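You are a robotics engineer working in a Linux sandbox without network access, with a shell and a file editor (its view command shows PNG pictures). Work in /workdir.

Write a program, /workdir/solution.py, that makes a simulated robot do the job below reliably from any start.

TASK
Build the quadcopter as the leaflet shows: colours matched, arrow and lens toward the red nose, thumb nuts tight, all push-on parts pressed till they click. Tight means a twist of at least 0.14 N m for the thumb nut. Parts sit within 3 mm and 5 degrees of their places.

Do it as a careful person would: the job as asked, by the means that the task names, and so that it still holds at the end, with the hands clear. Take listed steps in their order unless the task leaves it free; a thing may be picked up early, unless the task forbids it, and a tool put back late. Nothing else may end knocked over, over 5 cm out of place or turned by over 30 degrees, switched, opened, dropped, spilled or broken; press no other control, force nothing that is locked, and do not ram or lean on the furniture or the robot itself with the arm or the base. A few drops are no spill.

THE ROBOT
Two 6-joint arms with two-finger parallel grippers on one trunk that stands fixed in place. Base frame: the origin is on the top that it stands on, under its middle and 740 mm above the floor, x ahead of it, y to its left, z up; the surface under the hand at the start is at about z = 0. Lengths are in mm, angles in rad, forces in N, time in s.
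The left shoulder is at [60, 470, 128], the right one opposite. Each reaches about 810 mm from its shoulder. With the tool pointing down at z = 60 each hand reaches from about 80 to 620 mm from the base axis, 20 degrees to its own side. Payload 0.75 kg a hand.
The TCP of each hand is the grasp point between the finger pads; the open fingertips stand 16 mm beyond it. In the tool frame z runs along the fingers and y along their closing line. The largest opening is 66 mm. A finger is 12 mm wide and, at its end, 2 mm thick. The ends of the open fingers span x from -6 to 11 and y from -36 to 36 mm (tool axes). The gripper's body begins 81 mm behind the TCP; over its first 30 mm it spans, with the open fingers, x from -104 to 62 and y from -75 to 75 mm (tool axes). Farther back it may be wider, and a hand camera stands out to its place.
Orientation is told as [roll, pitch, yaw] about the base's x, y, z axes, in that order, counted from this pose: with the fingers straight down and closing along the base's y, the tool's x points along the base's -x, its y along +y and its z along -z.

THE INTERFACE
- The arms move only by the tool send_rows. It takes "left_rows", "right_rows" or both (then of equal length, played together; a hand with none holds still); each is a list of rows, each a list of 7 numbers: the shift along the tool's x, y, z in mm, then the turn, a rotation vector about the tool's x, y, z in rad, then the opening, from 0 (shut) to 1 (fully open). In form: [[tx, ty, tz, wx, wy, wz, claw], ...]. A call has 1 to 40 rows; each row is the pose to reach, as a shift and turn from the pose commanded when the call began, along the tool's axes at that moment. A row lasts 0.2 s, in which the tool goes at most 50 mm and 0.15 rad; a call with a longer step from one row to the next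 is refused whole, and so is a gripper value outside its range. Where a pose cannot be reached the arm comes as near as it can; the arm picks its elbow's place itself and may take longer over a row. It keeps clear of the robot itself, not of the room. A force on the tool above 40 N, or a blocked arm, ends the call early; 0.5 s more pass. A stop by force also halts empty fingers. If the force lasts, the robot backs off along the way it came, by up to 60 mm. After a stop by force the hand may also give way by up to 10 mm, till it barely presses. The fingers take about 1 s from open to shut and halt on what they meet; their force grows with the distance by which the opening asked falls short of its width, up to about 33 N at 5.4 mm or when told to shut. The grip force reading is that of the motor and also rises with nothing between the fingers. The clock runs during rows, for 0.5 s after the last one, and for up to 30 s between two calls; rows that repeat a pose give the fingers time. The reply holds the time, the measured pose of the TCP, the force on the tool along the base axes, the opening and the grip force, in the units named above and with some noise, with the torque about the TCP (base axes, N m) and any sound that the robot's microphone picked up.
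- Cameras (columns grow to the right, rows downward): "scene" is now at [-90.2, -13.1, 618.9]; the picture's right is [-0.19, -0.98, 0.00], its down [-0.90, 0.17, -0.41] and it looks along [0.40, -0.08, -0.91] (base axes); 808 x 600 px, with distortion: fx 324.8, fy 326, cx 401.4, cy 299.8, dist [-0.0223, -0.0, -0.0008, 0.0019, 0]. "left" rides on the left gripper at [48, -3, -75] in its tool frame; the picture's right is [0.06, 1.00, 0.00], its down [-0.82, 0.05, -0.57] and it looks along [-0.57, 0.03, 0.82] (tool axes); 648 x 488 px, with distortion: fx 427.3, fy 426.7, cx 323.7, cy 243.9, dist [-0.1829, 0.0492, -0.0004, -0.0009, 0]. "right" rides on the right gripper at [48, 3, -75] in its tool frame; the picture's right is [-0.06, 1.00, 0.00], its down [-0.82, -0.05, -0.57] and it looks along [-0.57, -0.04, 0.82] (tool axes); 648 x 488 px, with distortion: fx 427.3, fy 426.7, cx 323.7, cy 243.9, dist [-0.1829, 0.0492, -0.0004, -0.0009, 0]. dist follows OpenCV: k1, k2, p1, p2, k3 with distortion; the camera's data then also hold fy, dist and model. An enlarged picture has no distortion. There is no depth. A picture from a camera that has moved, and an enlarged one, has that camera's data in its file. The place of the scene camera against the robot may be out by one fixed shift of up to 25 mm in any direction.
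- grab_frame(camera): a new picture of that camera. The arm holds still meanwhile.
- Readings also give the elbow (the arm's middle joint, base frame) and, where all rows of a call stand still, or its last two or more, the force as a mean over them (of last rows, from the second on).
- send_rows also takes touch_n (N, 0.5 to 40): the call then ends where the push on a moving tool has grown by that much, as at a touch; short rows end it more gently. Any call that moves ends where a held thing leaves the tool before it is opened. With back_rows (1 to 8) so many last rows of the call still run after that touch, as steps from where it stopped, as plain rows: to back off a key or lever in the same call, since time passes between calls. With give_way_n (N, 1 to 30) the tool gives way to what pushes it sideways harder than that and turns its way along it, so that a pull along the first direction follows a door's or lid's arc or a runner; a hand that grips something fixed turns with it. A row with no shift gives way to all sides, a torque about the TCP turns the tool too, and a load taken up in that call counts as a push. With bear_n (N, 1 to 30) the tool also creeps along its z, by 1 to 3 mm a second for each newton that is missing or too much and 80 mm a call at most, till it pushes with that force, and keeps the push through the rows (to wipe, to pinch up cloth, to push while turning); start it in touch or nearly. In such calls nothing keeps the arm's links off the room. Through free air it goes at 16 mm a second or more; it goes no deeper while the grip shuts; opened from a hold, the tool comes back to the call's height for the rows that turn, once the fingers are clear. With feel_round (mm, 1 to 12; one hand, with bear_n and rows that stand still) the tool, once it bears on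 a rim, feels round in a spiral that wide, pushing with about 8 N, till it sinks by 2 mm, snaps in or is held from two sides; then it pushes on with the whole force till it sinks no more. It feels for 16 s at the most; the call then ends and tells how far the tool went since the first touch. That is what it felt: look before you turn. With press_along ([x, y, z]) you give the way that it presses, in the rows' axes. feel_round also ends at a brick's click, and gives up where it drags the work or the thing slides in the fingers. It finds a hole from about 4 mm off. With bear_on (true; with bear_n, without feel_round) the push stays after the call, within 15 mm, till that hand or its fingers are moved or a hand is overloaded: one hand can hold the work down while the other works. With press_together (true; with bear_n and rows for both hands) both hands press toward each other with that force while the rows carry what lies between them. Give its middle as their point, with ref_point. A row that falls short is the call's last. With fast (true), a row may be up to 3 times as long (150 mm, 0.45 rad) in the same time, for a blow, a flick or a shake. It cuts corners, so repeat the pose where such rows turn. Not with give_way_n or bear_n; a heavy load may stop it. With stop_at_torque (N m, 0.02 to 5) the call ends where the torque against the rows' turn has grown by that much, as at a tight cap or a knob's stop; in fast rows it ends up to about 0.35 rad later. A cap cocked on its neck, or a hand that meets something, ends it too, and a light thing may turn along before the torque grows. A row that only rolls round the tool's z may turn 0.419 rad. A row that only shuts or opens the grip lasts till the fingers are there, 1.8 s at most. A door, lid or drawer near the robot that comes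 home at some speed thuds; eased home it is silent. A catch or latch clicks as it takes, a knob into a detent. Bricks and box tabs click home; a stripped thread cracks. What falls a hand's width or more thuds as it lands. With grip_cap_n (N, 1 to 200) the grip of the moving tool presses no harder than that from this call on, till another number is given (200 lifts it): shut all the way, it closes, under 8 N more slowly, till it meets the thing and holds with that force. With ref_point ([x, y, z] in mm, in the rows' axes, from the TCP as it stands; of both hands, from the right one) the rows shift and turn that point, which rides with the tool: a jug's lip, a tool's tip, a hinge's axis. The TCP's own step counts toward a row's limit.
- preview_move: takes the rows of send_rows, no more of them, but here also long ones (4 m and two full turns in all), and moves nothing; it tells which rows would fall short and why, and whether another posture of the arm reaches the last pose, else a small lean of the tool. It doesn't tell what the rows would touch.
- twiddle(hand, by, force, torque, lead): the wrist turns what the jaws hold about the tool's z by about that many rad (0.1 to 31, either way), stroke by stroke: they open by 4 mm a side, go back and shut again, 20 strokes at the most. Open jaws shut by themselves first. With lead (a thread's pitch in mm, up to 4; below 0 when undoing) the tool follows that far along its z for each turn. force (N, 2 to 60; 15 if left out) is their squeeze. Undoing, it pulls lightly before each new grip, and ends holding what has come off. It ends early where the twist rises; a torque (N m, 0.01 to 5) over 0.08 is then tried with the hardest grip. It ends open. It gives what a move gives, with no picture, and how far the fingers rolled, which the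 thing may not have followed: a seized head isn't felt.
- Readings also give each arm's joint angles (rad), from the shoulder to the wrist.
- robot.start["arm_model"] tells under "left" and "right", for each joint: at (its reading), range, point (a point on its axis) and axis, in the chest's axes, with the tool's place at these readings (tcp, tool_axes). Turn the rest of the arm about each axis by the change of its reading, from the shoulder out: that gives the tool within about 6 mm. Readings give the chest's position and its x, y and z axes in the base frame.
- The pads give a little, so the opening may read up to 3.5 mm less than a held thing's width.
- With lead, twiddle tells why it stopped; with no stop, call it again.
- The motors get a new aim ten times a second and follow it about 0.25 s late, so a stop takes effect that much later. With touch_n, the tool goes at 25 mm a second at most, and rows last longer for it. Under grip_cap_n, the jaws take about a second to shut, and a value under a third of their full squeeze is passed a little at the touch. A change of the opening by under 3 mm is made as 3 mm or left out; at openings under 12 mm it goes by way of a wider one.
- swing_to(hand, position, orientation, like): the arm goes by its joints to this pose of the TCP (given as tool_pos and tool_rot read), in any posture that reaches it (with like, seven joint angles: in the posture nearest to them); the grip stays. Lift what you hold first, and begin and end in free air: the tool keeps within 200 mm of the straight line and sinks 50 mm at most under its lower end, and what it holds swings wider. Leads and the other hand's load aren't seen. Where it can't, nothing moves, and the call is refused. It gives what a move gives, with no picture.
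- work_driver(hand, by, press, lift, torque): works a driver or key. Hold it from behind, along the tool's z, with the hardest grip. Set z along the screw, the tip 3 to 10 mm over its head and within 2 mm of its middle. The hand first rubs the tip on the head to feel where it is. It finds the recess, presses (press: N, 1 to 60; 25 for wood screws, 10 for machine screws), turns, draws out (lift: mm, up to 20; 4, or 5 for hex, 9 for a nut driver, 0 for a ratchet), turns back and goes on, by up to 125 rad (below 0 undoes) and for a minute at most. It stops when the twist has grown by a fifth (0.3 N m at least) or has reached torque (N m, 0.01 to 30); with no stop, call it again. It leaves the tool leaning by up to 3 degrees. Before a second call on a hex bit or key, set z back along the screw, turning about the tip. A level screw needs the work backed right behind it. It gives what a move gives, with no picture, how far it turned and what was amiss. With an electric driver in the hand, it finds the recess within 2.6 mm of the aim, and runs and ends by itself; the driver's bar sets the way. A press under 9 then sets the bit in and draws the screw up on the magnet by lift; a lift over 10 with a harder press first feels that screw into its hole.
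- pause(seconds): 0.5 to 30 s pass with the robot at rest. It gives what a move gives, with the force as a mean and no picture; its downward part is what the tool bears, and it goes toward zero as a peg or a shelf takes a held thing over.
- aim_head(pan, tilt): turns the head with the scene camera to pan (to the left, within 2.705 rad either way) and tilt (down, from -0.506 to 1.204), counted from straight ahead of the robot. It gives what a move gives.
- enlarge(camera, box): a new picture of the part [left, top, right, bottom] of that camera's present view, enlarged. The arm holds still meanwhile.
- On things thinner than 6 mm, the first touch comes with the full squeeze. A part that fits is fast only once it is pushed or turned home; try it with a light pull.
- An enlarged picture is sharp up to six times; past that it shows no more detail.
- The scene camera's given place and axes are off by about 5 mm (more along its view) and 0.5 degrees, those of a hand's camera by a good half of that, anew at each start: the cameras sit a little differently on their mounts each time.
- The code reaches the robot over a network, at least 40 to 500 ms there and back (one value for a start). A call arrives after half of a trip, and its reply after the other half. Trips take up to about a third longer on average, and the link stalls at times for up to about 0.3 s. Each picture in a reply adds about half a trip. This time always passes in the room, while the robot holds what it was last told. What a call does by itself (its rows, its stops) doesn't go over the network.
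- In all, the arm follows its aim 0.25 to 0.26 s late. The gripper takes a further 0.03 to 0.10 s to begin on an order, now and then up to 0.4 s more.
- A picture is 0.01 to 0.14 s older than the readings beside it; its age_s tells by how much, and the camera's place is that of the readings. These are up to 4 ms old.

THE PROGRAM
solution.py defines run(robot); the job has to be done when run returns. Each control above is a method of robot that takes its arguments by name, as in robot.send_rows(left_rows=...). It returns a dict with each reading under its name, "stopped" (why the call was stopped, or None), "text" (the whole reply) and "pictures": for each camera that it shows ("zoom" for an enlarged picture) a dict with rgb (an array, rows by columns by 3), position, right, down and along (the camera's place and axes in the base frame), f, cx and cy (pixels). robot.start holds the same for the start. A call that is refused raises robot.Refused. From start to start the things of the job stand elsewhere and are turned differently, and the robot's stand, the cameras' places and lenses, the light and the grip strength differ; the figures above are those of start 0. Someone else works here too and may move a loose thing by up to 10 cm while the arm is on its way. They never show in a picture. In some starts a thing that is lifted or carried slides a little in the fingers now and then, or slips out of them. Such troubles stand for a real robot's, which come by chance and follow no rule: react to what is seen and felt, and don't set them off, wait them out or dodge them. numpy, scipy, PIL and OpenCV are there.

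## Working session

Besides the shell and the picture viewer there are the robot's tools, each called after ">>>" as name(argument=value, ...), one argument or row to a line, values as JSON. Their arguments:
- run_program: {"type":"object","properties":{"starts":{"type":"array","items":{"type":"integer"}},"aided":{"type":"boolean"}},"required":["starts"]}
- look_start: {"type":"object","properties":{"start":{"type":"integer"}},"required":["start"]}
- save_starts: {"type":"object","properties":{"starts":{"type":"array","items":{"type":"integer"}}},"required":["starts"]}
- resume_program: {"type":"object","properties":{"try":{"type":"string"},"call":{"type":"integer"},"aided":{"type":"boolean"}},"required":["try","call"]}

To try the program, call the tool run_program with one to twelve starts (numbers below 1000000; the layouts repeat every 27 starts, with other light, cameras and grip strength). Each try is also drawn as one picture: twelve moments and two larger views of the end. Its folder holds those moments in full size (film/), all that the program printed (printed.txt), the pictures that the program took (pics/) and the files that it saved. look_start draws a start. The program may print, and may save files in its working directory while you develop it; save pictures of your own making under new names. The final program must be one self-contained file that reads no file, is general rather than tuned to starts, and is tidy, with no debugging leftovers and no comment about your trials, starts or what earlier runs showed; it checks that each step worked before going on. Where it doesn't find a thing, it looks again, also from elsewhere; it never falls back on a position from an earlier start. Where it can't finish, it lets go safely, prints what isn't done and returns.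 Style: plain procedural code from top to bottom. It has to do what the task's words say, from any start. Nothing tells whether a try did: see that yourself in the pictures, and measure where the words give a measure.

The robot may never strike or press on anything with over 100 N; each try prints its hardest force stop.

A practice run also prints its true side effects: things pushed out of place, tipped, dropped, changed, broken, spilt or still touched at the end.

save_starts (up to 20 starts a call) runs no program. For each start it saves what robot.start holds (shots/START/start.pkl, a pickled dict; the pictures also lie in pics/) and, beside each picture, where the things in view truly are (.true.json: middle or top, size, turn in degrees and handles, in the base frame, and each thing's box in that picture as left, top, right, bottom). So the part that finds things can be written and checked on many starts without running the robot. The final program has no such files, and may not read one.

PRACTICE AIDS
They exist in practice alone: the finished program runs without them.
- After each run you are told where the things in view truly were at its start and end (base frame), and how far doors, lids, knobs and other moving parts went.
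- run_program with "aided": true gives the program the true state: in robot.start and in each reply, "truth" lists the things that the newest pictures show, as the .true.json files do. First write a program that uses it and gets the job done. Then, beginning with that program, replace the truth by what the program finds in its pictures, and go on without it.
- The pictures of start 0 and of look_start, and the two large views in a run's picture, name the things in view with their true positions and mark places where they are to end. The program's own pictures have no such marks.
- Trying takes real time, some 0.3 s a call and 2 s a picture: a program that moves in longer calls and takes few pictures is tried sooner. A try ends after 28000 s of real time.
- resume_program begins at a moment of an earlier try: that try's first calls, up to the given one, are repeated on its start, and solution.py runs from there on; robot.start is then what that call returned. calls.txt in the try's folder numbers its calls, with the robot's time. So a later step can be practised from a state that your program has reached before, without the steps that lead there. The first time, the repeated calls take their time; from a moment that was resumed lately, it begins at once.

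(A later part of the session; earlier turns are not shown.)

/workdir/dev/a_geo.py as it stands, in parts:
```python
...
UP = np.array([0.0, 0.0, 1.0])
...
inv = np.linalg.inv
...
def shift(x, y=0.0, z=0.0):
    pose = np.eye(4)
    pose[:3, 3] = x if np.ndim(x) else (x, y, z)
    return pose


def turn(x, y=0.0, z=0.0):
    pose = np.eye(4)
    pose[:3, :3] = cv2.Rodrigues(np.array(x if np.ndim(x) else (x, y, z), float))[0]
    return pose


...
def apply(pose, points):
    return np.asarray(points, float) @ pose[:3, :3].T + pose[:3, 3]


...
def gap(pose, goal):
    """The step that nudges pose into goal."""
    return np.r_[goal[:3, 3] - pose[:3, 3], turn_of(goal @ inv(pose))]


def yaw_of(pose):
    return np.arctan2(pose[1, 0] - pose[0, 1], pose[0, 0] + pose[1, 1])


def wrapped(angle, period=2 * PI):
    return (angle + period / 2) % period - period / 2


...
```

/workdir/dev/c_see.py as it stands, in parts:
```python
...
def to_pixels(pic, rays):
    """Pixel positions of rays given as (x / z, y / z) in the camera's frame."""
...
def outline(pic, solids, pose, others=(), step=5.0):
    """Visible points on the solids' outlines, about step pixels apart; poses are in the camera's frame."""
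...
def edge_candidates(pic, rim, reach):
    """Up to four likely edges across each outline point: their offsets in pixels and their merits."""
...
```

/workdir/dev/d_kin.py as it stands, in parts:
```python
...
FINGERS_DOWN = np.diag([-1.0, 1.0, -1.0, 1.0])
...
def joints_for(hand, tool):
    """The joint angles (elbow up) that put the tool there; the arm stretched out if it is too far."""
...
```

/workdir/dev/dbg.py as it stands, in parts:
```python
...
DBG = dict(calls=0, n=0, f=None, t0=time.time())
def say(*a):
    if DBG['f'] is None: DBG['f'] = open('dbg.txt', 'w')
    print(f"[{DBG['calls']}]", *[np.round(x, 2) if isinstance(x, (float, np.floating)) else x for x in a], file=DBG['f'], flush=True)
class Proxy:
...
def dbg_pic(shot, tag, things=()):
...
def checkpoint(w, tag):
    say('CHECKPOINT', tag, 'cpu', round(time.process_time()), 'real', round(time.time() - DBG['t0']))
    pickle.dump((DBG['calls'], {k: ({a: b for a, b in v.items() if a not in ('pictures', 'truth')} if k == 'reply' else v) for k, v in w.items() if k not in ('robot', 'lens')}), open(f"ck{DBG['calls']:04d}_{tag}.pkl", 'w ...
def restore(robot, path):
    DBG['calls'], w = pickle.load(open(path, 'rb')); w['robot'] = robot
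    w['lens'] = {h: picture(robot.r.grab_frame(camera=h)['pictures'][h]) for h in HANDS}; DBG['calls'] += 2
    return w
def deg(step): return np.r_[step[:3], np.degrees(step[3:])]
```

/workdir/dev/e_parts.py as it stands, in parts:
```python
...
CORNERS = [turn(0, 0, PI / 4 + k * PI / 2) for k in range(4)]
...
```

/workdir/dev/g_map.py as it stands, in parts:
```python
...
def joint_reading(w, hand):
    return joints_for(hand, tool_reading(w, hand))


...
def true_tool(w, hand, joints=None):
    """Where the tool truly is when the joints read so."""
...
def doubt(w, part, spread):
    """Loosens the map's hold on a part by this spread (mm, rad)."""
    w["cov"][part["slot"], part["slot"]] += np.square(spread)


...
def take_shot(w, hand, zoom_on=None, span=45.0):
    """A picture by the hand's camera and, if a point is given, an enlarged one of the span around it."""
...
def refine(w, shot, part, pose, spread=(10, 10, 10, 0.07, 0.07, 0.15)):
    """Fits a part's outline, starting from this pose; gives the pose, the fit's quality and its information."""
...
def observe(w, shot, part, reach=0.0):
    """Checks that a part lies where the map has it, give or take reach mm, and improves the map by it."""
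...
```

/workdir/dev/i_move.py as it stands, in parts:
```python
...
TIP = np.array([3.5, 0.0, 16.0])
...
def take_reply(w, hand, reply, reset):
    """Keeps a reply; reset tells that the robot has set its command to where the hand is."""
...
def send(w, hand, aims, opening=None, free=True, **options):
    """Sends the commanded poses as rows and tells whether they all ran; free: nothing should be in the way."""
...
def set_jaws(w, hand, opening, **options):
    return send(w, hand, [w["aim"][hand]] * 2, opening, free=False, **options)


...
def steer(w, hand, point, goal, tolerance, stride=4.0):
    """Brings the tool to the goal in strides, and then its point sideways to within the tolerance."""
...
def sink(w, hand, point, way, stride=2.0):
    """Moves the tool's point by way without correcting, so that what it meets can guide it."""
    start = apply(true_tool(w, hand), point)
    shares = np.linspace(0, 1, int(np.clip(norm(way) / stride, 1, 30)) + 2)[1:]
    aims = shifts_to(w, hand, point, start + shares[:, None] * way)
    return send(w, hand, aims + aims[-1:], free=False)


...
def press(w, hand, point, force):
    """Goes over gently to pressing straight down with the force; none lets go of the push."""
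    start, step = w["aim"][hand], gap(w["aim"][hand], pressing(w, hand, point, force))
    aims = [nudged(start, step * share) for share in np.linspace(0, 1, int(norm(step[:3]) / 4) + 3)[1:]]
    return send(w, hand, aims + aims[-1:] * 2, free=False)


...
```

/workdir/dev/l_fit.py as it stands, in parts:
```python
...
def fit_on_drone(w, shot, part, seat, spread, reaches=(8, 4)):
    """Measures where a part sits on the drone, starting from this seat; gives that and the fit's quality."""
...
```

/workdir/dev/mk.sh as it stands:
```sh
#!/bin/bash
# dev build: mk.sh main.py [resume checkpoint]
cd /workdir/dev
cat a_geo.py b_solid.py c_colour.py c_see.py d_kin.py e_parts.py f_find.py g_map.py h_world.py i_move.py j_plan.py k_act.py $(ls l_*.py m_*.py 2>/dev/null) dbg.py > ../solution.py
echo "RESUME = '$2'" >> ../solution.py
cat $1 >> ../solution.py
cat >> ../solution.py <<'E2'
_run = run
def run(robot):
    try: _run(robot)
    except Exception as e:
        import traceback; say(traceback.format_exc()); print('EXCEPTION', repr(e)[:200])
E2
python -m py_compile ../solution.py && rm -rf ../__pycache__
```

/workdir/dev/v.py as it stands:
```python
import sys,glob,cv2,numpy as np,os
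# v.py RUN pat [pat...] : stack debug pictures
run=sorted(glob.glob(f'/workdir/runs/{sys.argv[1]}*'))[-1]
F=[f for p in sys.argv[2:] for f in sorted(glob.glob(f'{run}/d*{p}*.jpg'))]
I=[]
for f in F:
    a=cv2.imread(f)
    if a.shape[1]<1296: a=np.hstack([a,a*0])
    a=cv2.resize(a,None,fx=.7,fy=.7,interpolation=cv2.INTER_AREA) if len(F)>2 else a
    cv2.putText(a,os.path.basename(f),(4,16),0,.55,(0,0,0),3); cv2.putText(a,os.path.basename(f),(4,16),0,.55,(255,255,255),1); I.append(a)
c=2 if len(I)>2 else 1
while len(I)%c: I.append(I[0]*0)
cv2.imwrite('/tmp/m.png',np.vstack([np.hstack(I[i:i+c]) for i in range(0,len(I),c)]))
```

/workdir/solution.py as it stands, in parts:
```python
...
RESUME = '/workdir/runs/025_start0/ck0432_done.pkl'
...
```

```bash
cd /workdir/dev; cat > x12b.py <<'E'
def run(robot):
    robot = Proxy(robot); w = restore(robot, RESUME); body = w['body']
    h = 'right'; part = w['held'][h]; seat = CORNERS[0] @ shift(48, 0, 21); target = body['pose'] @ seat
    def off(): return deg(gap(target, true_tool(w, h) @ part['grip']))[:5]
    def rep(t): say(t, off(), 'j6', joint_reading(w, h)[5], 'F', w['reply'][h + '_wrist_force'], 'T', w['reply'][h + '_ft_torque'], w['reply'][h + '_opening'], w['reply']['time'])
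    press(w, h, TIP, 2); rep('start')
    for k in range(4):
        r = robot.twiddle(hand=h, by=12, force=20, torque=0.2, lead=0.8); take_reply(w, h, r, True); rep('twiddled')
        shot = take_shot(w, h, target[:3, 3], 40); doubt(w, body, [3, 3, 0, 0, 0, .1]); y = yaw_of(body['pose']); ok = observe(w, shot, body, 20)
        say('drone turned', ok, np.degrees(yaw_of(body['pose']) - y))
        found, q = fit_on_drone(w, shot, part, seat, [.3, .3, 3, .01, .01, .01]); say('nut', q, deg(gap(seat, found)))
        dbg_pic(shot, 'nut', [(body['solids'], body['pose']), (part['solids'], body['pose'] @ found)])
E
cat xlib.py x12b.py > x12.py; ./mk.sh x12.py /workdir/runs/027_start0/ck0466_nutlow.pkl
```

```text
(no output)
```

>>> resume_program(
  try="027_start0",
  call=466,
)

```text
start 0: the program ran to its end; ended at 967 s after 15 calls; force stops 0; side effects: none; picture: runs/028_start0/film.png
truly, at the start (base frame, mm): drone body middle [252.0, -108.0, 15.0], turned -107.0 degrees; motor arm middle [131.0, 43.0, 19.0], turned 54.0 degrees; motor arm middle [169.0, 251.0, 19.0], turned 90.0 degrees; motor arm middle [221.0, 121.0, 19.0], turned 78.0 degrees; motor arm middle [259.0, 291.0, 19.0], turned 104.0 degrees; top deck middle [370.0, 213.0, 7.0], turned -177.0 degrees; flight controller middle [220.0, -245.0, 7.0], turned -118.0 degrees; canopy middle [383.0, -108.0, 12.0], turned -154.0 degrees; battery pack middle [219.0, -314.0, 13.0], turned -58.0 degrees; drone camera middle [157.0, -335.0, 11.0], turned 19.0 degrees; antenna middle [221.0, 6.0, 8.0], turned -30.0 degrees; propeller middle [274.0, -598.0, 9.0], turned 107.0 degrees; propeller middle [237.0, -451.0, 9.0], turned 145.0 degrees; propeller middle [331.0, -520.0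, 9.0], turned -78.0 degrees; propeller middle [383.0, -410.0, 9.0], turned -158.0 degrees; thumb nut middle [315.0, -226.0, 7.0], turned 107.0 degrees
truly, at the end (base frame, mm): drone body middle [193.0, 4.0, 15.0], turned -93.0 degrees; motor arm middle [155.0, 62.0, 22.0], turned 134.0 degrees; motor arm middle [269.0, 58.0, 22.0], turned 44.0 degrees; motor arm middle [265.0, -56.0, 22.0], turned -46.0 degrees; motor arm middle [150.0, -52.0, 22.0], turned -136.0 degrees; top deck middle [227.0, 2.0, 24.0], turned -93.0 degrees; flight controller middle [220.0, -245.0, 7.0], turned -118.0 degrees; canopy middle [383.0, -108.0, 12.0], turned -154.0 degrees; battery pack middle [219.0, -314.0, 13.0], turned -58.0 degrees; drone camera middle [157.0, -335.0, 11.0], turned 19.0 degrees; propeller middle [274.0, -598.0, 9.0], turned 107.0 degrees; propeller middle [237.0, -451.0, 9.0], turned 145.0 degrees; propeller middle [331.0, -520.0, 9.0], turned -78.0 degrees; thumb nut middle [315.0, -226.0, 7.0], turned 107.0 degrees; thumb nut middle [272.0, -263.0, 7.0], turned 161.0 degrees; thumb nut middle [85.0, -322.0, 7.0], turned -5.0 degrees
```

```bash
cd /workdir/runs/028_start0; grep -v "observe" dbg.txt | cut -c1-400; cd /workdir/dev; python v.py 028 nut
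```

```text
[469] start [-0.01  0.45  3.31  0.76 -0.12] j6 -2.6 F [0.8, 2.7, 9.9] T [-0.32, 0.09, 0.06] 18.2 669.5
[470] twiddle TEXT None ['fingers rolled: 11.1', 'strokes: 5']
[470] twiddled [ 0.8  -0.93 -0.29 -0.35  1.36] j6 2.78 F [-0.8, -0.3, -0.5] T [0.14, -0.06, -0.02] 66.1 744.2
[472] drone turned False 0.0
[472] nut 0.68 [-0.64 -0.01  2.13 -0.04 -0.35  0.03]
[473] twiddle TEXT None ['fingers rolled: 1.728', 'strokes: 4']
[473] twiddled [ 1.82 -0.57  1.16  0.08  2.48] j6 2.51 F [-0.4, -0.8, -0.1] T [0.08, -0.04, 0.04] 66.1 817.9
[475] drone turned False 0.0
[475] nut 0.15 [-0.11 -0.07  1.49  0.14 -0.04  0.01]
[476] twiddle TEXT None ['fingers rolled: 8.29', 'strokes: 7']
[476] twiddled [-1.41  1.22  2.01 -0.52  2.44] j6 2.94 F [-0.4, 0.7, 1.8] T [-0.24, 0.05, 0.02] 49.3 884.0
[478] drone turned False 0.0
[478] nut 0.0 [ 0.71 -0.01 -3.24 -0.02  0.57  0.02]
[479] twiddle TEXT None ['fingers rolled: 6.999', 'strokes: 6']
[479] twiddled [2.81 3.19 4.68 0.22 3.02] j6 2.53 F [0.8, 4.3, 2.4] T [-0.24, 0.04, -0.01] 66.1 966.1
[481] drone turned False 0.0
[481] nut 0.1 [-0.23 -0.01 -0.22  0.01 -0.19 -0.  ]
```

View /tmp/m.png

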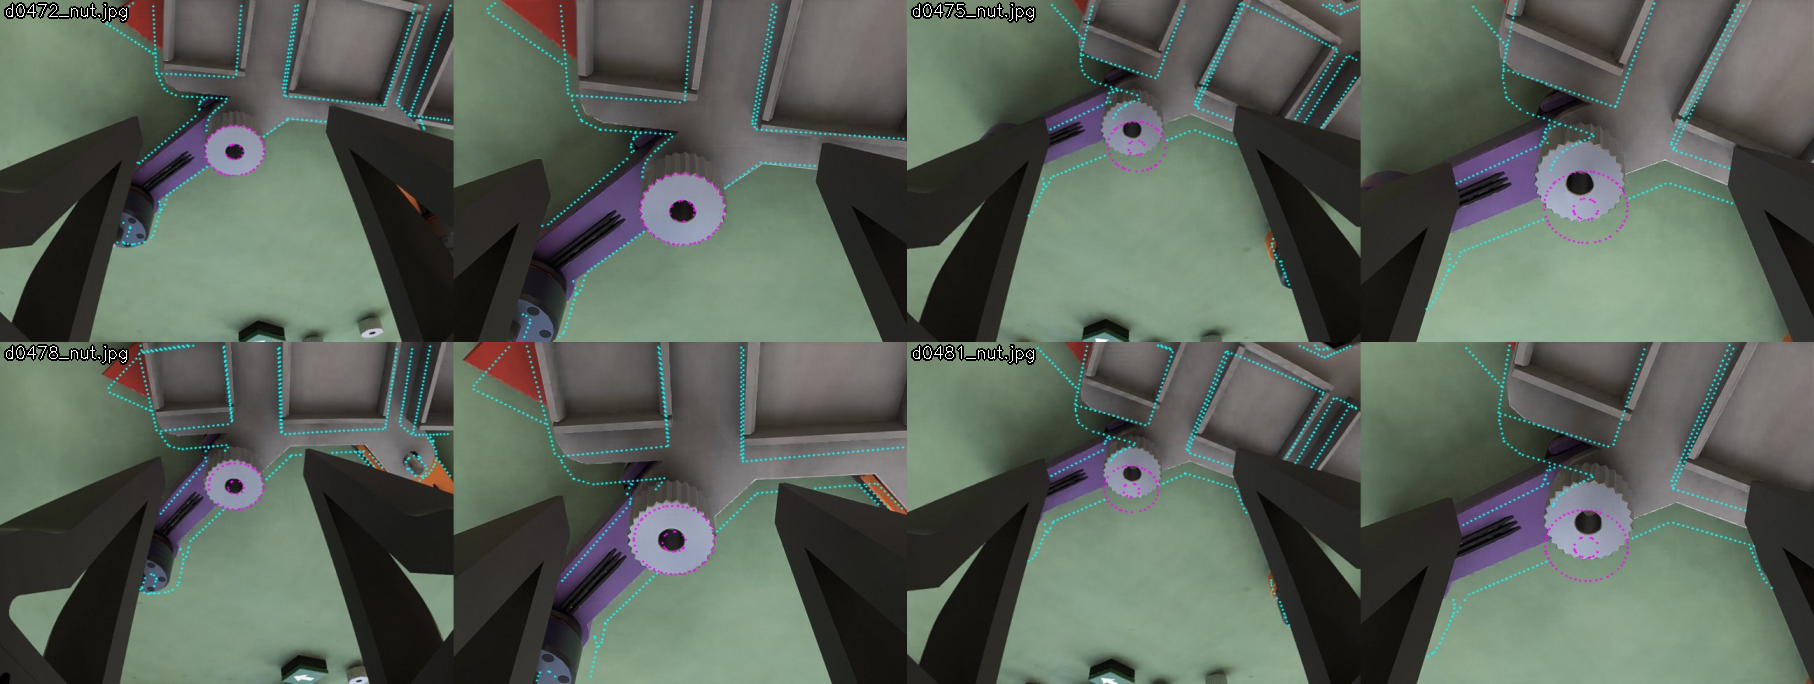

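```bash
cd /workdir/dev; cat >> dbg.py <<'E'
def dump(w, shot, tag):
    s = dict(shot, pics=[dict(p, rgb=p['rgb'].astype(np.uint8)) for p in shot['pics']])
    pickle.dump((s, {k: v for k, v in w.items() if k not in ('robot', 'lens', 'reply')}), open(f"s{DBG['calls']:04d}_{tag}.pkl", 'wb'))
E
cat > x13b.py <<'E'
def roll(w, h, angle, rate=0.41, **o):
    n = int(np.ceil(abs(angle) / rate)); a = w['aim'][h]
    return send(w, h, [a @ turn(0, 0, angle * k / n) for k in range(1, n + 1)] + [a @ turn(0, 0, angle)] * 2, free=False, **o)
def run(robot):
    robot = Proxy(robot); w = restore(robot, RESUME); body = w['body']
    h = 'right'; part = w['held'][h]; seat = CORNERS[0] @ shift(48, 0, 21); target = body['pose'] @ seat
    AX = np.array([0.6, 0, 16.])
    def off(): return apply(true_tool(w, h), AX) - target[:3, 3]
    def lag6(): return wrapped(joints_for(h, w['aim'][h])[5] - joint_reading(w, h)[5])
    def rep(t): say(t, off(), 'j6', joint_reading(w, h)[5], 'lag', round(lag6() * 1000), 'F', w['reply'][h + '_wrist_force'], 'Tz', w['reply'][h + '_ft_torque'][2], w['reply'][h + '_opening'])
    total = 0; tight = 0
    for k in range(7):
        press(w, h, AX, 6); rep('press')
        while joint_reading(w, h)[5] < 2.7:
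            a = min(2.9 - joint_reading(w, h)[5], 0.1 if lag6() > 0.012 else 0.3 if total > 17 else 2)
            roll(w, h, a); total += a; rep(f'rolled {total:.1f}')
            if lag6() > 0.03: tight += 1
            if tight > 5: break
        press(w, h, AX, 0); set_jaws(w, h, 27); w['held'][h] = None
        sink(w, h, AX, 8 * UP, 4)
        roll(w, h, -2.9 - joint_reading(w, h)[5]); rep('back')
        shot = take_shot(w, h, target[:3, 3], 50); doubt(w, body, [2, 2, 0, 0, 0, .05]); dump(w, shot, 'nut'); y = yaw_of(body['pose']); ok = observe(w, shot, body)
        target = body['pose'] @ seat
        found, q = fit_on_drone(w, shot, part, seat, [.3, .3, 3, .01, .01, .01]); say('drone turned', ok, np.degrees(yaw_of(body['pose']) - y), 'nut', q, gap(seat, found)[:3])
        dbg_pic(shot, 'nut', [(body['solids'], body['pose']), (part['solids'], body['pose'] @ found)])
        if tight > 5: break
        T = true_tool(w, h); goal = target @ shift(0, 0, 9.5) @ turn(0, 0, yaw_of(inv(target) @ T @ FINGERS_DOWN)) @ FINGERS_DOWN @ shift(-AX)
        steer(w, h, AX, goal, 0.5, 4); rep('steered')
        set_jaws(w, h, 0); rep('shut'); checkpoint(w, 'shut')
E
cat xlib.py x13b.py > x13.py; ./mk.sh x13.py /workdir/runs/027_start0/ck0466_nutlow.pkl
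```

```text
(no output)
```

>>> resume_program(
  try="027_start0",
  call=466,
)

```text
start 0: the program ran to its end; ended at 941 s after 175 calls; force stops 0; side effects: none; picture: runs/029_start0/film.png
truly, at the start (base frame, mm): drone body middle [252.0, -108.0, 15.0], turned -107.0 degrees; motor arm middle [131.0, 43.0, 19.0], turned 54.0 degrees; motor arm middle [169.0, 251.0, 19.0], turned 90.0 degrees; motor arm middle [221.0, 121.0, 19.0], turned 78.0 degrees; motor arm middle [259.0, 291.0, 19.0], turned 104.0 degrees; top deck middle [370.0, 213.0, 7.0], turned -177.0 degrees; flight controller middle [220.0, -245.0, 7.0], turned -118.0 degrees; canopy middle [383.0, -108.0, 12.0], turned -154.0 degrees; battery pack middle [219.0, -314.0, 13.0], turned -58.0 degrees; drone camera middle [157.0, -335.0, 11.0], turned 19.0 degrees; antenna middle [221.0, 6.0, 8.0], turned -30.0 degrees; propeller middle [274.0, -598.0, 9.0], turned 107.0 degrees; propeller middle [237.0, -451.0, 9.0], turned 145.0 degrees; propeller middle [331.0, -520.0, 9.0], turned -78.0 degrees; propeller middle [383.0, -410.0, 9.0], turned -158.0 degrees; thumb nut middle [315.0, -226.0, 7.0], turned 107.0 degrees
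truly, at the end (base frame, mm): drone body middle [212.0, -8.0, 15.0], turned -83.0 degrees; motor arm middle [164.0, 43.0, 22.0], turned 145.0 degrees; motor arm middle [280.0, 57.0, 22.0], turned 49.0 degrees; motor arm middle [293.0, -54.0, 22.0], turned -35.0 degrees; motor arm middle [181.0, -70.0, 22.0], turned -125.0 degrees; top deck middle [247.0, -3.0, 24.0], turned -83.0 degrees; flight controller middle [220.0, -245.0, 7.0], turned -118.0 degrees; battery pack middle [219.0, -314.0, 13.0], turned -58.0 degrees; drone camera middle [157.0, -335.0, 11.0], turned 19.0 degrees; propeller middle [274.0, -598.0, 9.0], turned 107.0 degrees; propeller middle [237.0, -451.0, 9.0], turned 145.0 degrees; propeller middle [331.0, -520.0, 9.0], turned -78.0 degrees; thumb nut middle [315.0, -226.0, 7.0], turned 107.0 degrees; thumb nut middle [272.0, -263.0, 7.0], turned 161.0 degrees; thumb nut middle [85.0, -322.0, 7.0], turned -5.0 degrees; thumb nut middle [200.0, -43.0, 27.0], turned -32.0 degrees
```

```bash
cd /workdir/runs/029_start0; grep -v "CHECKP\|back\|shut" dbg.txt | cut -c1-150
```

```text
[469] press [1.39 2.18 8.13] j6 -2.6 lag 1 F [0.7, 2.3, 13.0] Tz -0.04 18.2
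[470] rolled 2.0 [ 0.95 -1.7   8.04] j6 -0.6 lag -1 F [-0.1, -0.1, 18.2] Tz 0.01 18.2
[471] rolled 4.0 [-2.44  0.54  7.68] j6 1.4 lag -1 F [-1.8, -4.0, 11.2] Tz 0.08 18.2
[472] rolled 5.5 [-0.69  2.78  7.4 ] j6 2.9 lag 3 F [-0.6, -1.7, 8.9] Tz 0.02 18.2
[478]   observe body 0.35 [ 0.45  0.82 -0.87 -0.16  0.2  -1.05]
[478] drone turned False 0.0 nut 0.7 [ 0.16 -0.22  1.79]
[481] steered [-0.06  0.12  9.48] j6 -2.9 lag -2 F [-1.0, -2.7, -3.8] Tz 0.03 27.2
[483] press [-0.69 -0.53  9.51] j6 -2.9 lag 1 F [-1.1, -4.6, 9.5] Tz -0.05 18.2
[484] rolled 7.5 [-0.39  0.05  9.44] j6 -0.91 lag 8 F [-0.5, 1.5, 10.0] Tz 0.07 18.2
[485] rolled 9.5 [-0.01 -0.64  9.42] j6 1.09 lag 3 F [2.1, 0.1, 9.3] Tz 0.0 18.2
[486] rolled 11.3 [-0.73 -1.    9.12] j6 2.9 lag 8 F [-1.3, -3.9, 7.7] Tz 0.03 18.2
[492]   observe body 0.36 [ 0.44 -1.08 -0.85 -0.32  0.42 -1.56]
[492] drone turned False 0.0 nut 0.72 [0.04 0.16 3.12]
[495] steered [0.44 0.16 9.87] j6 -2.9 lag -1 F [3.1, 8.6, 0.6] Tz 0.01 27.2
[497] press [0.45 0.17 9.67] j6 -2.9 lag 0 F [1.9, 5.9, 11.4] Tz 0.0 18.2
[498] rolled 13.3 [ 0.39 -2.11  9.53] j6 -0.9 lag -2 F [-0.8, -4.3, 9.0] Tz 0.04 18.2
[499] rolled 15.3 [-1.86 -1.68  9.37] j6 1.09 lag 3 F [-0.9, -6.1, 7.6] Tz 0.02 18.2
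[500] rolled 17.1 [-1.14 -0.89  9.35] j6 2.89 lag 9 F [-0.7, -4.5, 6.1] Tz 0.11 18.2
[506]   observe body 0.35 [ 0.16 -2.86 -1.06 -1.19  0.58 -1.69]
[506] drone turned False 0.0 nut 0.24 [-0.12  0.08 -3.18]
[510] steered [ 0.28 -0.26  9.66] j6 -2.9 lag 1 F [-2.2, -10.6, 0.0] Tz -0.01 27.2
[512] press [ 0.64 -0.19  9.46] j6 -2.9 lag 0 F [1.5, 5.2, 13.8] Tz -0.05 18.2
[513] rolled 17.4 [ 1.51 -0.31  9.32] j6 -2.6 lag 9 F [-0.7, -2.3, 9.1] Tz 0.11 18.2
[514] rolled 17.7 [ 2.21 -1.08  9.19] j6 -2.3 lag 4 F [0.5, 0.7, 11.2] Tz 0.02 18.2
[515] rolled 18.0 [ 2.74 -2.1   9.28] j6 -2.0 lag 5 F [1.3, 0.9, 11.6] Tz 0.11 18.2
[516] rolled 18.3 [ 2.77 -2.82  9.36] j6 -1.7 lag 1 F [0.9, 1.3, 11.8] Tz 0.01 17.9
[517] rolled 18.6 [ 2.44 -3.56  9.33] j6 -1.4 lag 1 F [1.1, -1.5, 13.4] Tz 0.01 17.9
[518] rolled 18.9 [ 1.86 -4.62  9.1 ] j6 -1.1 lag 3 F [-0.4, 0.3, 14.1] Tz 0.03 17.9
[519] rolled 19.2 [ 1.13 -4.94  8.95] j6 -0.79 lag -3 F [-0.4, -5.2, 12.0] Tz 0.04 17.9
[520] rolled 19.5 [-0.03 -5.33  8.89] j6 -0.49 lag -1 F [-1.4, -5.3, 13.1] Tz 0.03 17.9
[521] rolled 19.8 [-0.65 -5.19  8.81] j6 -0.2 lag 1 F [-2.1, -4.7, 12.6] Tz 0.05 18.2
[522] rolled 20.1 [-1.7  -5.02  8.84] j6 0.1 lag 0 F [-0.7, -4.6, 12.0] Tz 0.01 18.2
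[523] rolled 20.4 [-2.54 -4.63  8.65] j6 0.4 lag 2 F [-2.9, -9.6, 12.4] Tz 0.03 18.2
[524] rolled 20.7 [-3.35 -3.8   8.55] j6 0.7 lag 4 F [-0.9, -5.1, 12.0] Tz 0.09 18.2
[525] rolled 21.0 [-3.83 -2.9   8.43] j6 1.0 lag 4 F [-0.8, 0.1, 12.5] Tz 0.06 18.2
[526] rolled 21.3 [-3.93 -2.01  8.42] j6 1.3 lag 5 F [-2.0, -5.5, 7.7] Tz 0.08 18.2
[527] rolled 21.6 [-3.81 -1.12  8.52] j6 1.6 lag 6 F [-0.1, 0.2, 8.0] Tz 0.04 18.2
[528] rolled 21.9 [-3.29 -0.7   8.21] j6 1.9 lag 4 F [-0.4, 0.3, 10.0] Tz 0.03 18.2
[529] rolled 22.2 [-2.78 -0.09  8.1 ] j6 2.2 lag 5 F [0.5, 5.7, 10.8] Tz 0.02 17.9
[530] rolled 22.5 [-2.17 -0.01  8.01] j6 2.5 lag 5 F [-1.0, -2.8, 6.6] Tz -0.01 17.9
[531] rolled 22.8 [-1.18  0.48  8.1 ] j6 2.8 lag 0 F [0.8, 8.7, 11.0] Tz 0.0 17.9
[537]   observe body 0.31 [ 0.4  -3.57 -1.23 -1.62  0.69 -1.87]
[537] drone turned False 0.0 nut 0.15 [-0.12  0.04  0.36]
[540] steered [ 0.24 -0.33  9.83] j6 -2.89 lag 2 F [1.7, 7.8, 0.8] Tz 0.06 26.9
[542] press [ 0.16 -0.4   9.73] j6 -2.89 lag -1 F [1.7, 6.4, 10.5] Tz 0.0 18.2
[543] rolled 23.1 [ 0.76 -0.83  9.66] j6 -2.6 lag 4 F [0.3, -0.1, 9.6] Tz 0.07 18.2
[544] rolled 23.4 [ 1.23 -1.41  9.43] j6 -2.29 lag -2 F [0.2, 1.2, 8.4] Tz 0.04 18.2
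[545] rolled 23.7 [ 1.46 -2.    9.4 ] j6 -2.0 lag 4 F [-1.2, -4.8, 7.9] Tz 0.08 18.2
[546] rolled 24.0 [ 1.2  -2.74  9.57] j6 -1.7 lag 7 F [-1.6, -5.2, 10.2] Tz 0.09 18.2
[547] rolled 24.3 [ 1.01 -3.33  9.52] j6 -1.4 lag 3 F [0.4, 3.9, 12.5] Tz 0.07 18.2
[548] rolled 24.6 [ 0.7  -4.16  9.38] j6 -1.1 lag 6 F [-0.8, -1.0, 11.6] Tz 0.08 18.2
[549] rolled 24.9 [ 0.16 -4.48  9.43] j6 -0.8 lag 3 F [0.4, -0.4, 11.6] Tz 0.01 18.2
[550] rolled 25.2 [-0.31 -4.58  9.36] j6 -0.5 lag 3 F [0.4, -1.1, 11.2] Tz 0.01 18.2
[551] rolled 25.5 [-0.99 -4.43  9.58] j6 -0.19 lag -1 F [-0.2, 0.1, 11.1] Tz 0.03 18.2
[552] rolled 25.8 [-1.59 -4.57  9.51] j6 0.1 lag 5 F [-0.7, -1.0, 11.3] Tz -0.02 18.2
[553] rolled 26.1 [-2.22 -4.28  9.53] j6 0.4 lag 3 F [-0.5, -0.6, 10.4] Tz 0.01 18.2
[554] rolled 26.4 [-2.73 -3.54  9.32] j6 0.71 lag -1 F [-1.0, -1.3, 11.2] Tz -0.03 18.2
[555] rolled 26.7 [-3.03 -3.08  9.32] j6 1.0 lag 5 F [-1.2, -0.6, 11.5] Tz 0.04 18.2
[556] rolled 27.0 [-3.17 -2.19  9.11] j6 1.3 lag 6 F [-0.9, 2.4, 11.0] Tz 0.07 18.2
[557] rolled 27.3 [-3.13 -1.71  9.12] j6 1.6 lag 8 F [-1.4, -5.3, 7.5] Tz 0.04 18.2
[558] rolled 27.6 [-2.94 -1.31  9.22] j6 1.9 lag 4 F [-0.2, -0.6, 8.4] Tz 0.01 18.2
[559] rolled 27.9 [-2.61 -1.12  9.12] j6 2.2 lag 2 F [0.7, 6.0, 10.0] Tz 0.0 18.2
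[560] rolled 28.2 [-2.16 -1.16  9.14] j6 2.5 lag 4 F [0.3, 5.0, 8.7] Tz 0.05 18.2
[561] rolled 28.5 [-1.72 -1.2   9.15] j6 2.81 lag 0 F [-0.9, 1.2, 8.0] Tz 0.05 18.2
[567]   observe body 0.23 [ 0.41 -3.07 -0.23 -0.66 -0.28 -1.1 ]
[567] drone turned False 0.0 nut 0.29 [-0.05  0.16 -1.85]
[573] steered [ 0.45 -0.03  9.49] j6 -2.9 lag -2 F [-2.0, -9.1, 1.0] Tz 0.01 27.2
[575] press [0.43 0.14 9.4 ] j6 -2.9 lag 1 F [-0.5, 1.4, 13.1] Tz -0.05 17.9
[576] rolled 28.8 [ 1.51 -0.47  9.25] j6 -2.61 lag 10 F [1.1, 5.9, 14.3] Tz 0.01 17.9
[577] rolled 29.1 [ 1.97 -1.26  9.43] j6 -2.31 lag 5 F [0.4, 1.0, 12.3] Tz 0.04 17.9
[578] rolled 29.4 [ 2.27 -2.28  9.52] j6 -2.02 lag 15 F [-0.6, -3.1, 12.7] Tz 0.11 17.9
[579] rolled 29.5 [ 2.3  -2.61  9.44] j6 -1.91 lag 13 F [-1.6, -8.7, 11.3] Tz -0.02 17.9
[580] rolled 29.6 [ 2.36 -2.88  9.47] j6 -1.81 lag 7 F [0.3, 0.7, 14.0] Tz 0.02 17.9
[581] rolled 29.9 [ 2.52 -3.91  9.24] j6 -1.51 lag 11 F [-0.7, -5.5, 12.9] Tz 0.07 17.9
[582] rolled 30.2 [ 1.89 -4.94  9.21] j6 -1.22 lag 20 F [-1.6, -7.6, 12.4] Tz 0.09 17.9
[583] rolled 30.3 [ 1.66 -5.12  9.14] j6 -1.11 lag 11 F [-1.8, -10.6, 12.5] Tz 0.06 17.9
[584] rolled 30.6 [ 0.86 -5.53  9.08] j6 -0.81 lag 9 F [-1.2, -5.3, 15.0] Tz 0.05 18.2
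[585] rolled 30.9 [ 0.04 -5.19  8.9 ] j6 -0.51 lag 11 F [-2.3, -6.4, 13.6] Tz 0.05 17.9
[586] rolled 31.2 [-1.14 -5.06  8.92] j6 -0.21 lag 6 F [-2.1, -6.1, 15.3] Tz 0.06 17.9
[587] rolled 31.5 [-2.21 -4.69  8.74] j6 0.09 lag 10 F [-1.3, -2.0, 15.1] Tz 0.07 17.9
[588] rolled 31.8 [-3.07 -4.11  8.65] j6 0.39 lag 11 F [-2.6, -11.1, 11.1] Tz 0.07 17.9
[589] rolled 32.1 [-3.77 -3.27  8.85] j6 0.69 lag 11 F [-2.7, -6.1, 11.1] Tz 0.02 17.9
[590] rolled 32.4 [-3.95 -2.41  8.44] j6 0.99 lag 7 F [-1.3, 0.0, 11.2] Tz 0.05 17.9
[591] rolled 32.7 [-4.1  -1.48  8.42] j6 1.29 lag 11 F [-1.8, -0.6, 10.5] Tz 0.03 17.9
[592] rolled 33.0 [-4.33 -0.37  8.5 ] j6 1.59 lag 11 F [-2.4, -4.7, 7.6] Tz 0.01 17.9
[593] rolled 33.3 [-4.03  0.11  8.3 ] j6 1.89 lag 8 F [-0.7, 1.9, 8.3] Tz 0.01 17.9
[594] rolled 33.6 [-3.39  0.41  8.2 ] j6 2.19 lag 8 F [0.2, 4.6, 8.7] Tz 0.08 17.9
[595] rolled 33.9 [-2.65  0.87  8.19] j6 2.48 lag 14 F [0.5, 6.0, 9.0] Tz 0.1 17.9
[596] rolled 34.0 [-2.25  0.9   8.19] j6 2.59 lag 9 F [0.7, 5.0, 9.5] Tz 0.0 17.9
[597] rolled 34.3 [-1.11  1.17  8.01] j6 2.89 lag 8 F [0.9, 6.8, 8.1] Tz 0.03 17.9
[603]   observe body 0.22 [ 1.38 -3.23 -0.74 -0.45 -0.48 -1.99]
[603] drone turned False 0.0 nut 0.68 [0.16 0.8  2.33]
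[609] steered [ 0.01 -0.43  9.74] j6 -2.9 lag 0 F [-1.9, -8.4, 0.2] Tz -0.02 26.9
[611] press [ 0.03 -0.3   9.73] j6 -2.9 lag 0 F [1.1, 1.3, 9.4] Tz -0.03 18.2
[612] rolled 34.6 [ 0.69 -0.83  9.66] j6 -2.61 lag 4 F [0.0, -1.3, 9.8] Tz 0.03 18.2
[613] rolled 34.9 [ 1.25 -1.61  9.83] j6 -2.31 lag 5 F [-0.3, -2.2, 9.3] Tz 0.03 18.2
[614] rolled 35.2 [ 1.8  -2.18  9.28] j6 -2.01 lag 6 F [1.2, 5.5, 14.2] Tz 0.06 17.9
[615] rolled 35.5 [ 1.78 -2.92  9.25] j6 -1.71 lag 6 F [-1.2, -3.7, 11.0] Tz 0.07 18.2
[616] rolled 35.8 [ 1.75 -3.98  9.02] j6 -1.41 lag 6 F [-1.1, -8.8, 9.5] Tz 0.07 18.2
[617] rolled 36.1 [ 1.26 -4.62  8.98] j6 -1.11 lag 8 F [-0.9, 0.5, 14.6] Tz 0.11 17.9
[618] rolled 36.4 [ 0.58 -5.22  9.02] j6 -0.8 lag 3 F [-0.4, -4.4, 12.2] Tz 0.01 17.9
[619] rolled 36.7 [-0.27 -5.43  8.96] j6 -0.51 lag 9 F [-0.7, -4.0, 12.0] Tz 0.09 17.9
[620] rolled 37.0 [-1.15 -5.2   8.88] j6 -0.21 lag 8 F [-1.1, -4.0, 11.4] Tz 0.08 17.9
[621] rolled 37.3 [-2.11 -5.26  8.71] j6 0.09 lag 8 F [-1.3, -4.6, 12.1] Tz 0.04 17.9
[622] rolled 37.6 [-2.78 -4.67  8.71] j6 0.4 lag 2 F [-2.1, -4.5, 10.1] Tz 0.02 17.9
[623] rolled 37.9 [-3.58 -4.01  8.61] j6 0.69 lag 5 F [-0.6, 0.4, 12.3] Tz 0.09 17.9
[624] rolled 38.2 [-3.75 -3.34  8.7 ] j6 0.99 lag 12 F [-0.9, -0.3, 11.0] Tz 0.07 17.9
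[625] rolled 38.5 [-4.24 -2.77  8.59] j6 1.28 lag 16 F [-3.2, -5.7, 8.2] Tz 0.2 17.9
[626] rolled 38.6 [-4.65 -2.56  8.5 ] j6 1.39 lag 12 F [-2.0, -3.5, 7.3] Tz 0.19 17.9
[627] send_rows TEXT stopped in row 3 (right hand): the held thing left the tool; the commanded pose is now the measured one ['stopped in row 3 (right
[627] rolled 38.9 [-6.21 -2.79  5.75] j6 1.69 lag 0 F [0.4, 3.8, 0.6] Tz 0.04 0.0
[628] rolled 39.2 [-6.64 -2.72  5.66] j6 1.98 lag 10 F [0.4, 2.7, 0.1] Tz 0.08 0.0
[629] rolled 39.5 [-7.16 -2.63  5.66] j6 2.29 lag -3 F [0.2, 2.0, -1.6] Tz -0.04 0.0
[630] rolled 39.8 [-7.25 -3.02  5.69] j6 2.59 lag 2 F [0.2, -0.7, -1.3] Tz -0.06 0.0
[631] rolled 40.1 [-7.   -2.39  5.37] j6 2.89 lag 3 F [2.1, 7.5, 1.1] Tz 0.02 0.0
[637]   observe body 0.04 [ 0.43 -0.57 -0.62  0.11  0.05 -0.54]
[637] drone turned False 0.0 nut 0.11 [-0.09  0.01  0.29]
[640] steered [-0.21  0.23 10.32] j6 -2.91 lag 3 F [-3.6, -9.7, 0.2] Tz -0.05 26.9
```

```bash
cd /workdir/dev; cat > /tmp/a.py <<'E'
exec(open('/workdir/dev/off.py').read())
import glob,collections
def load(f):
    s,w=pickle.load(open(f,'rb'))
    for p in s['pics']: p['rgb']=p['rgb'].astype(np.float32)
    return s,w
say=lambda *a:None
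s,w=load(sorted(glob.glob('/workdir/runs/029_start0/s0*pkl'))[0]); body=w['body']
t=time.time(); pose,q,_=refine(w,s,body,body['pose']); print(q,deg(gap(body['pose'],pose)),time.time()-t)
V=inv(s['camera']); ims=[]
for pic in s['pics']:
    rim=outline(pic,body['solids'],V@pose,[(s['jaws'],V@s['tool'])],3)
    pl,me=edge_candidates(pic,rim,6)
    sc=pic['f']/apply(V@pose,rim['points'])[:,2]
    wts=me/(1+pl**2/(0.8**2+(0.12*sc[:,None])**2))**2; f=np.minimum(wts.max(1)*2,1)
    best=np.take_along_axis(pl,me.argmax(1)[:,None],1)[:,0]
    for k in sorted(set(zip(rim['inner'],rim['outer']))):
        m=(rim['inner']==k[0])&(rim['outer']==k[1]); print(k[0],k[1],m.sum(),round(f[m].mean(),2),'merit',round(me[m].max(1).mean(),2),'off mm',np.round(np.median(best[m]/sc[m]),2))
    I=cv2.resize(pic['rgb'].astype(np.uint8)[:,:,::-1],None,fx=1.5,fy=1.5)
    for p,v in zip(to_pixels(pic,rim['rays']),f): cv2.circle(I,(int(p[0]*1.5),int(p[1]*1.5)),1,(0,255*v,255*(1-v)),-1)
    ims.append(I)
cv2.imwrite('/tmp/m.png',np.hstack(ims))
E
python /tmp/a.py
```

```text
0.35219946763738996 [ 0.48  0.74 -1.04 -0.29  0.37 -1.1 ] 0.1426706314086914
black mat 85 0.22 merit 0.46 off mm 0.43
black purple 6 0.83 merit 0.91 off mm -0.04
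grey black 22 0.46 merit 0.62 off mm 0.2
grey mat 129 0.68 merit 0.79 off mm -0.02
grey orange 72 0.66 merit 0.97 off mm -0.07
grey purple 40 0.2 merit 0.33 off mm 0.47
grey side 1 0.38 merit 0.81 off mm -0.25
hole grey 34 0.16 merit 0.65 off mm 0.34
orange black 19 1.0 merit 0.98 off mm 0.01
orange mat 75 0.28 merit 0.77 off mm -0.03
purple black 4 0.34 merit 0.51 off mm -0.26
purple mat 111 0.08 merit 0.53 off mm 0.3
red mat 37 0.74 merit 0.81 off mm -0.06
steel black 21 0.11 merit 0.6 off mm 1.09
steel grey 33 0.27 merit 0.69 off mm 0.43
steel hole 8 0.76 merit 0.75 off mm 0.46
steel mat 4 0.07 merit 0.36 off mm -0.39
top grey 194 0.39 merit 0.48 off mm 0.03
top mat 21 0.12 merit 0.66 off mm -0.46
top red 21 0.22 merit 0.97 off mm -0.33
top wall 46 0.05 merit 0.85 off mm -0.62
wall grey 54 0.38 merit 0.37 off mm -1.2
black mat 96 0.13 merit 0.48 off mm 0.24
black purple 9 0.81 merit 0.84 off mm -0.05
grey black 34 0.48 merit 0.81 off mm 0.22
grey mat 148 0.66 merit 0.77 off mm 0.01
grey orange 61 0.68 merit 0.93 off mm 0.13
grey purple 48 0.17 merit 0.23 off mm 0.24
grey side 1 0.97 merit 0.55 off mm -0.05
hole grey 44 0.2 merit 0.62 off mm 0.39
orange black 34 0.94 merit 0.9 off mm 0.06
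orange mat 21 0.56 merit 0.94 off mm 0.03
purple black 6 0.19 merit 0.44 off mm -0.29
purple mat 133 0.05 merit 0.41 off mm 0.66
red mat 44 1.0 merit 0.91 off mm -0.01
steel black 22 0.01 merit 0.45 off mm 0.39
steel grey 27 0.14 merit 0.46 off mm 0.34
steel hole 11 0.42 merit 0.69 off mm -0.08
top grey 256 0.25 merit 0.38 off mm 0.13
top mat 23 0.15 merit 0.75 off mm -0.45
top red 26 0.11 merit 0.97 off mm -0.37
top wall 61 0.05 merit 0.82 off mm -0.6
wall grey 69 0.35 merit 0.3 off mm 0.07
```

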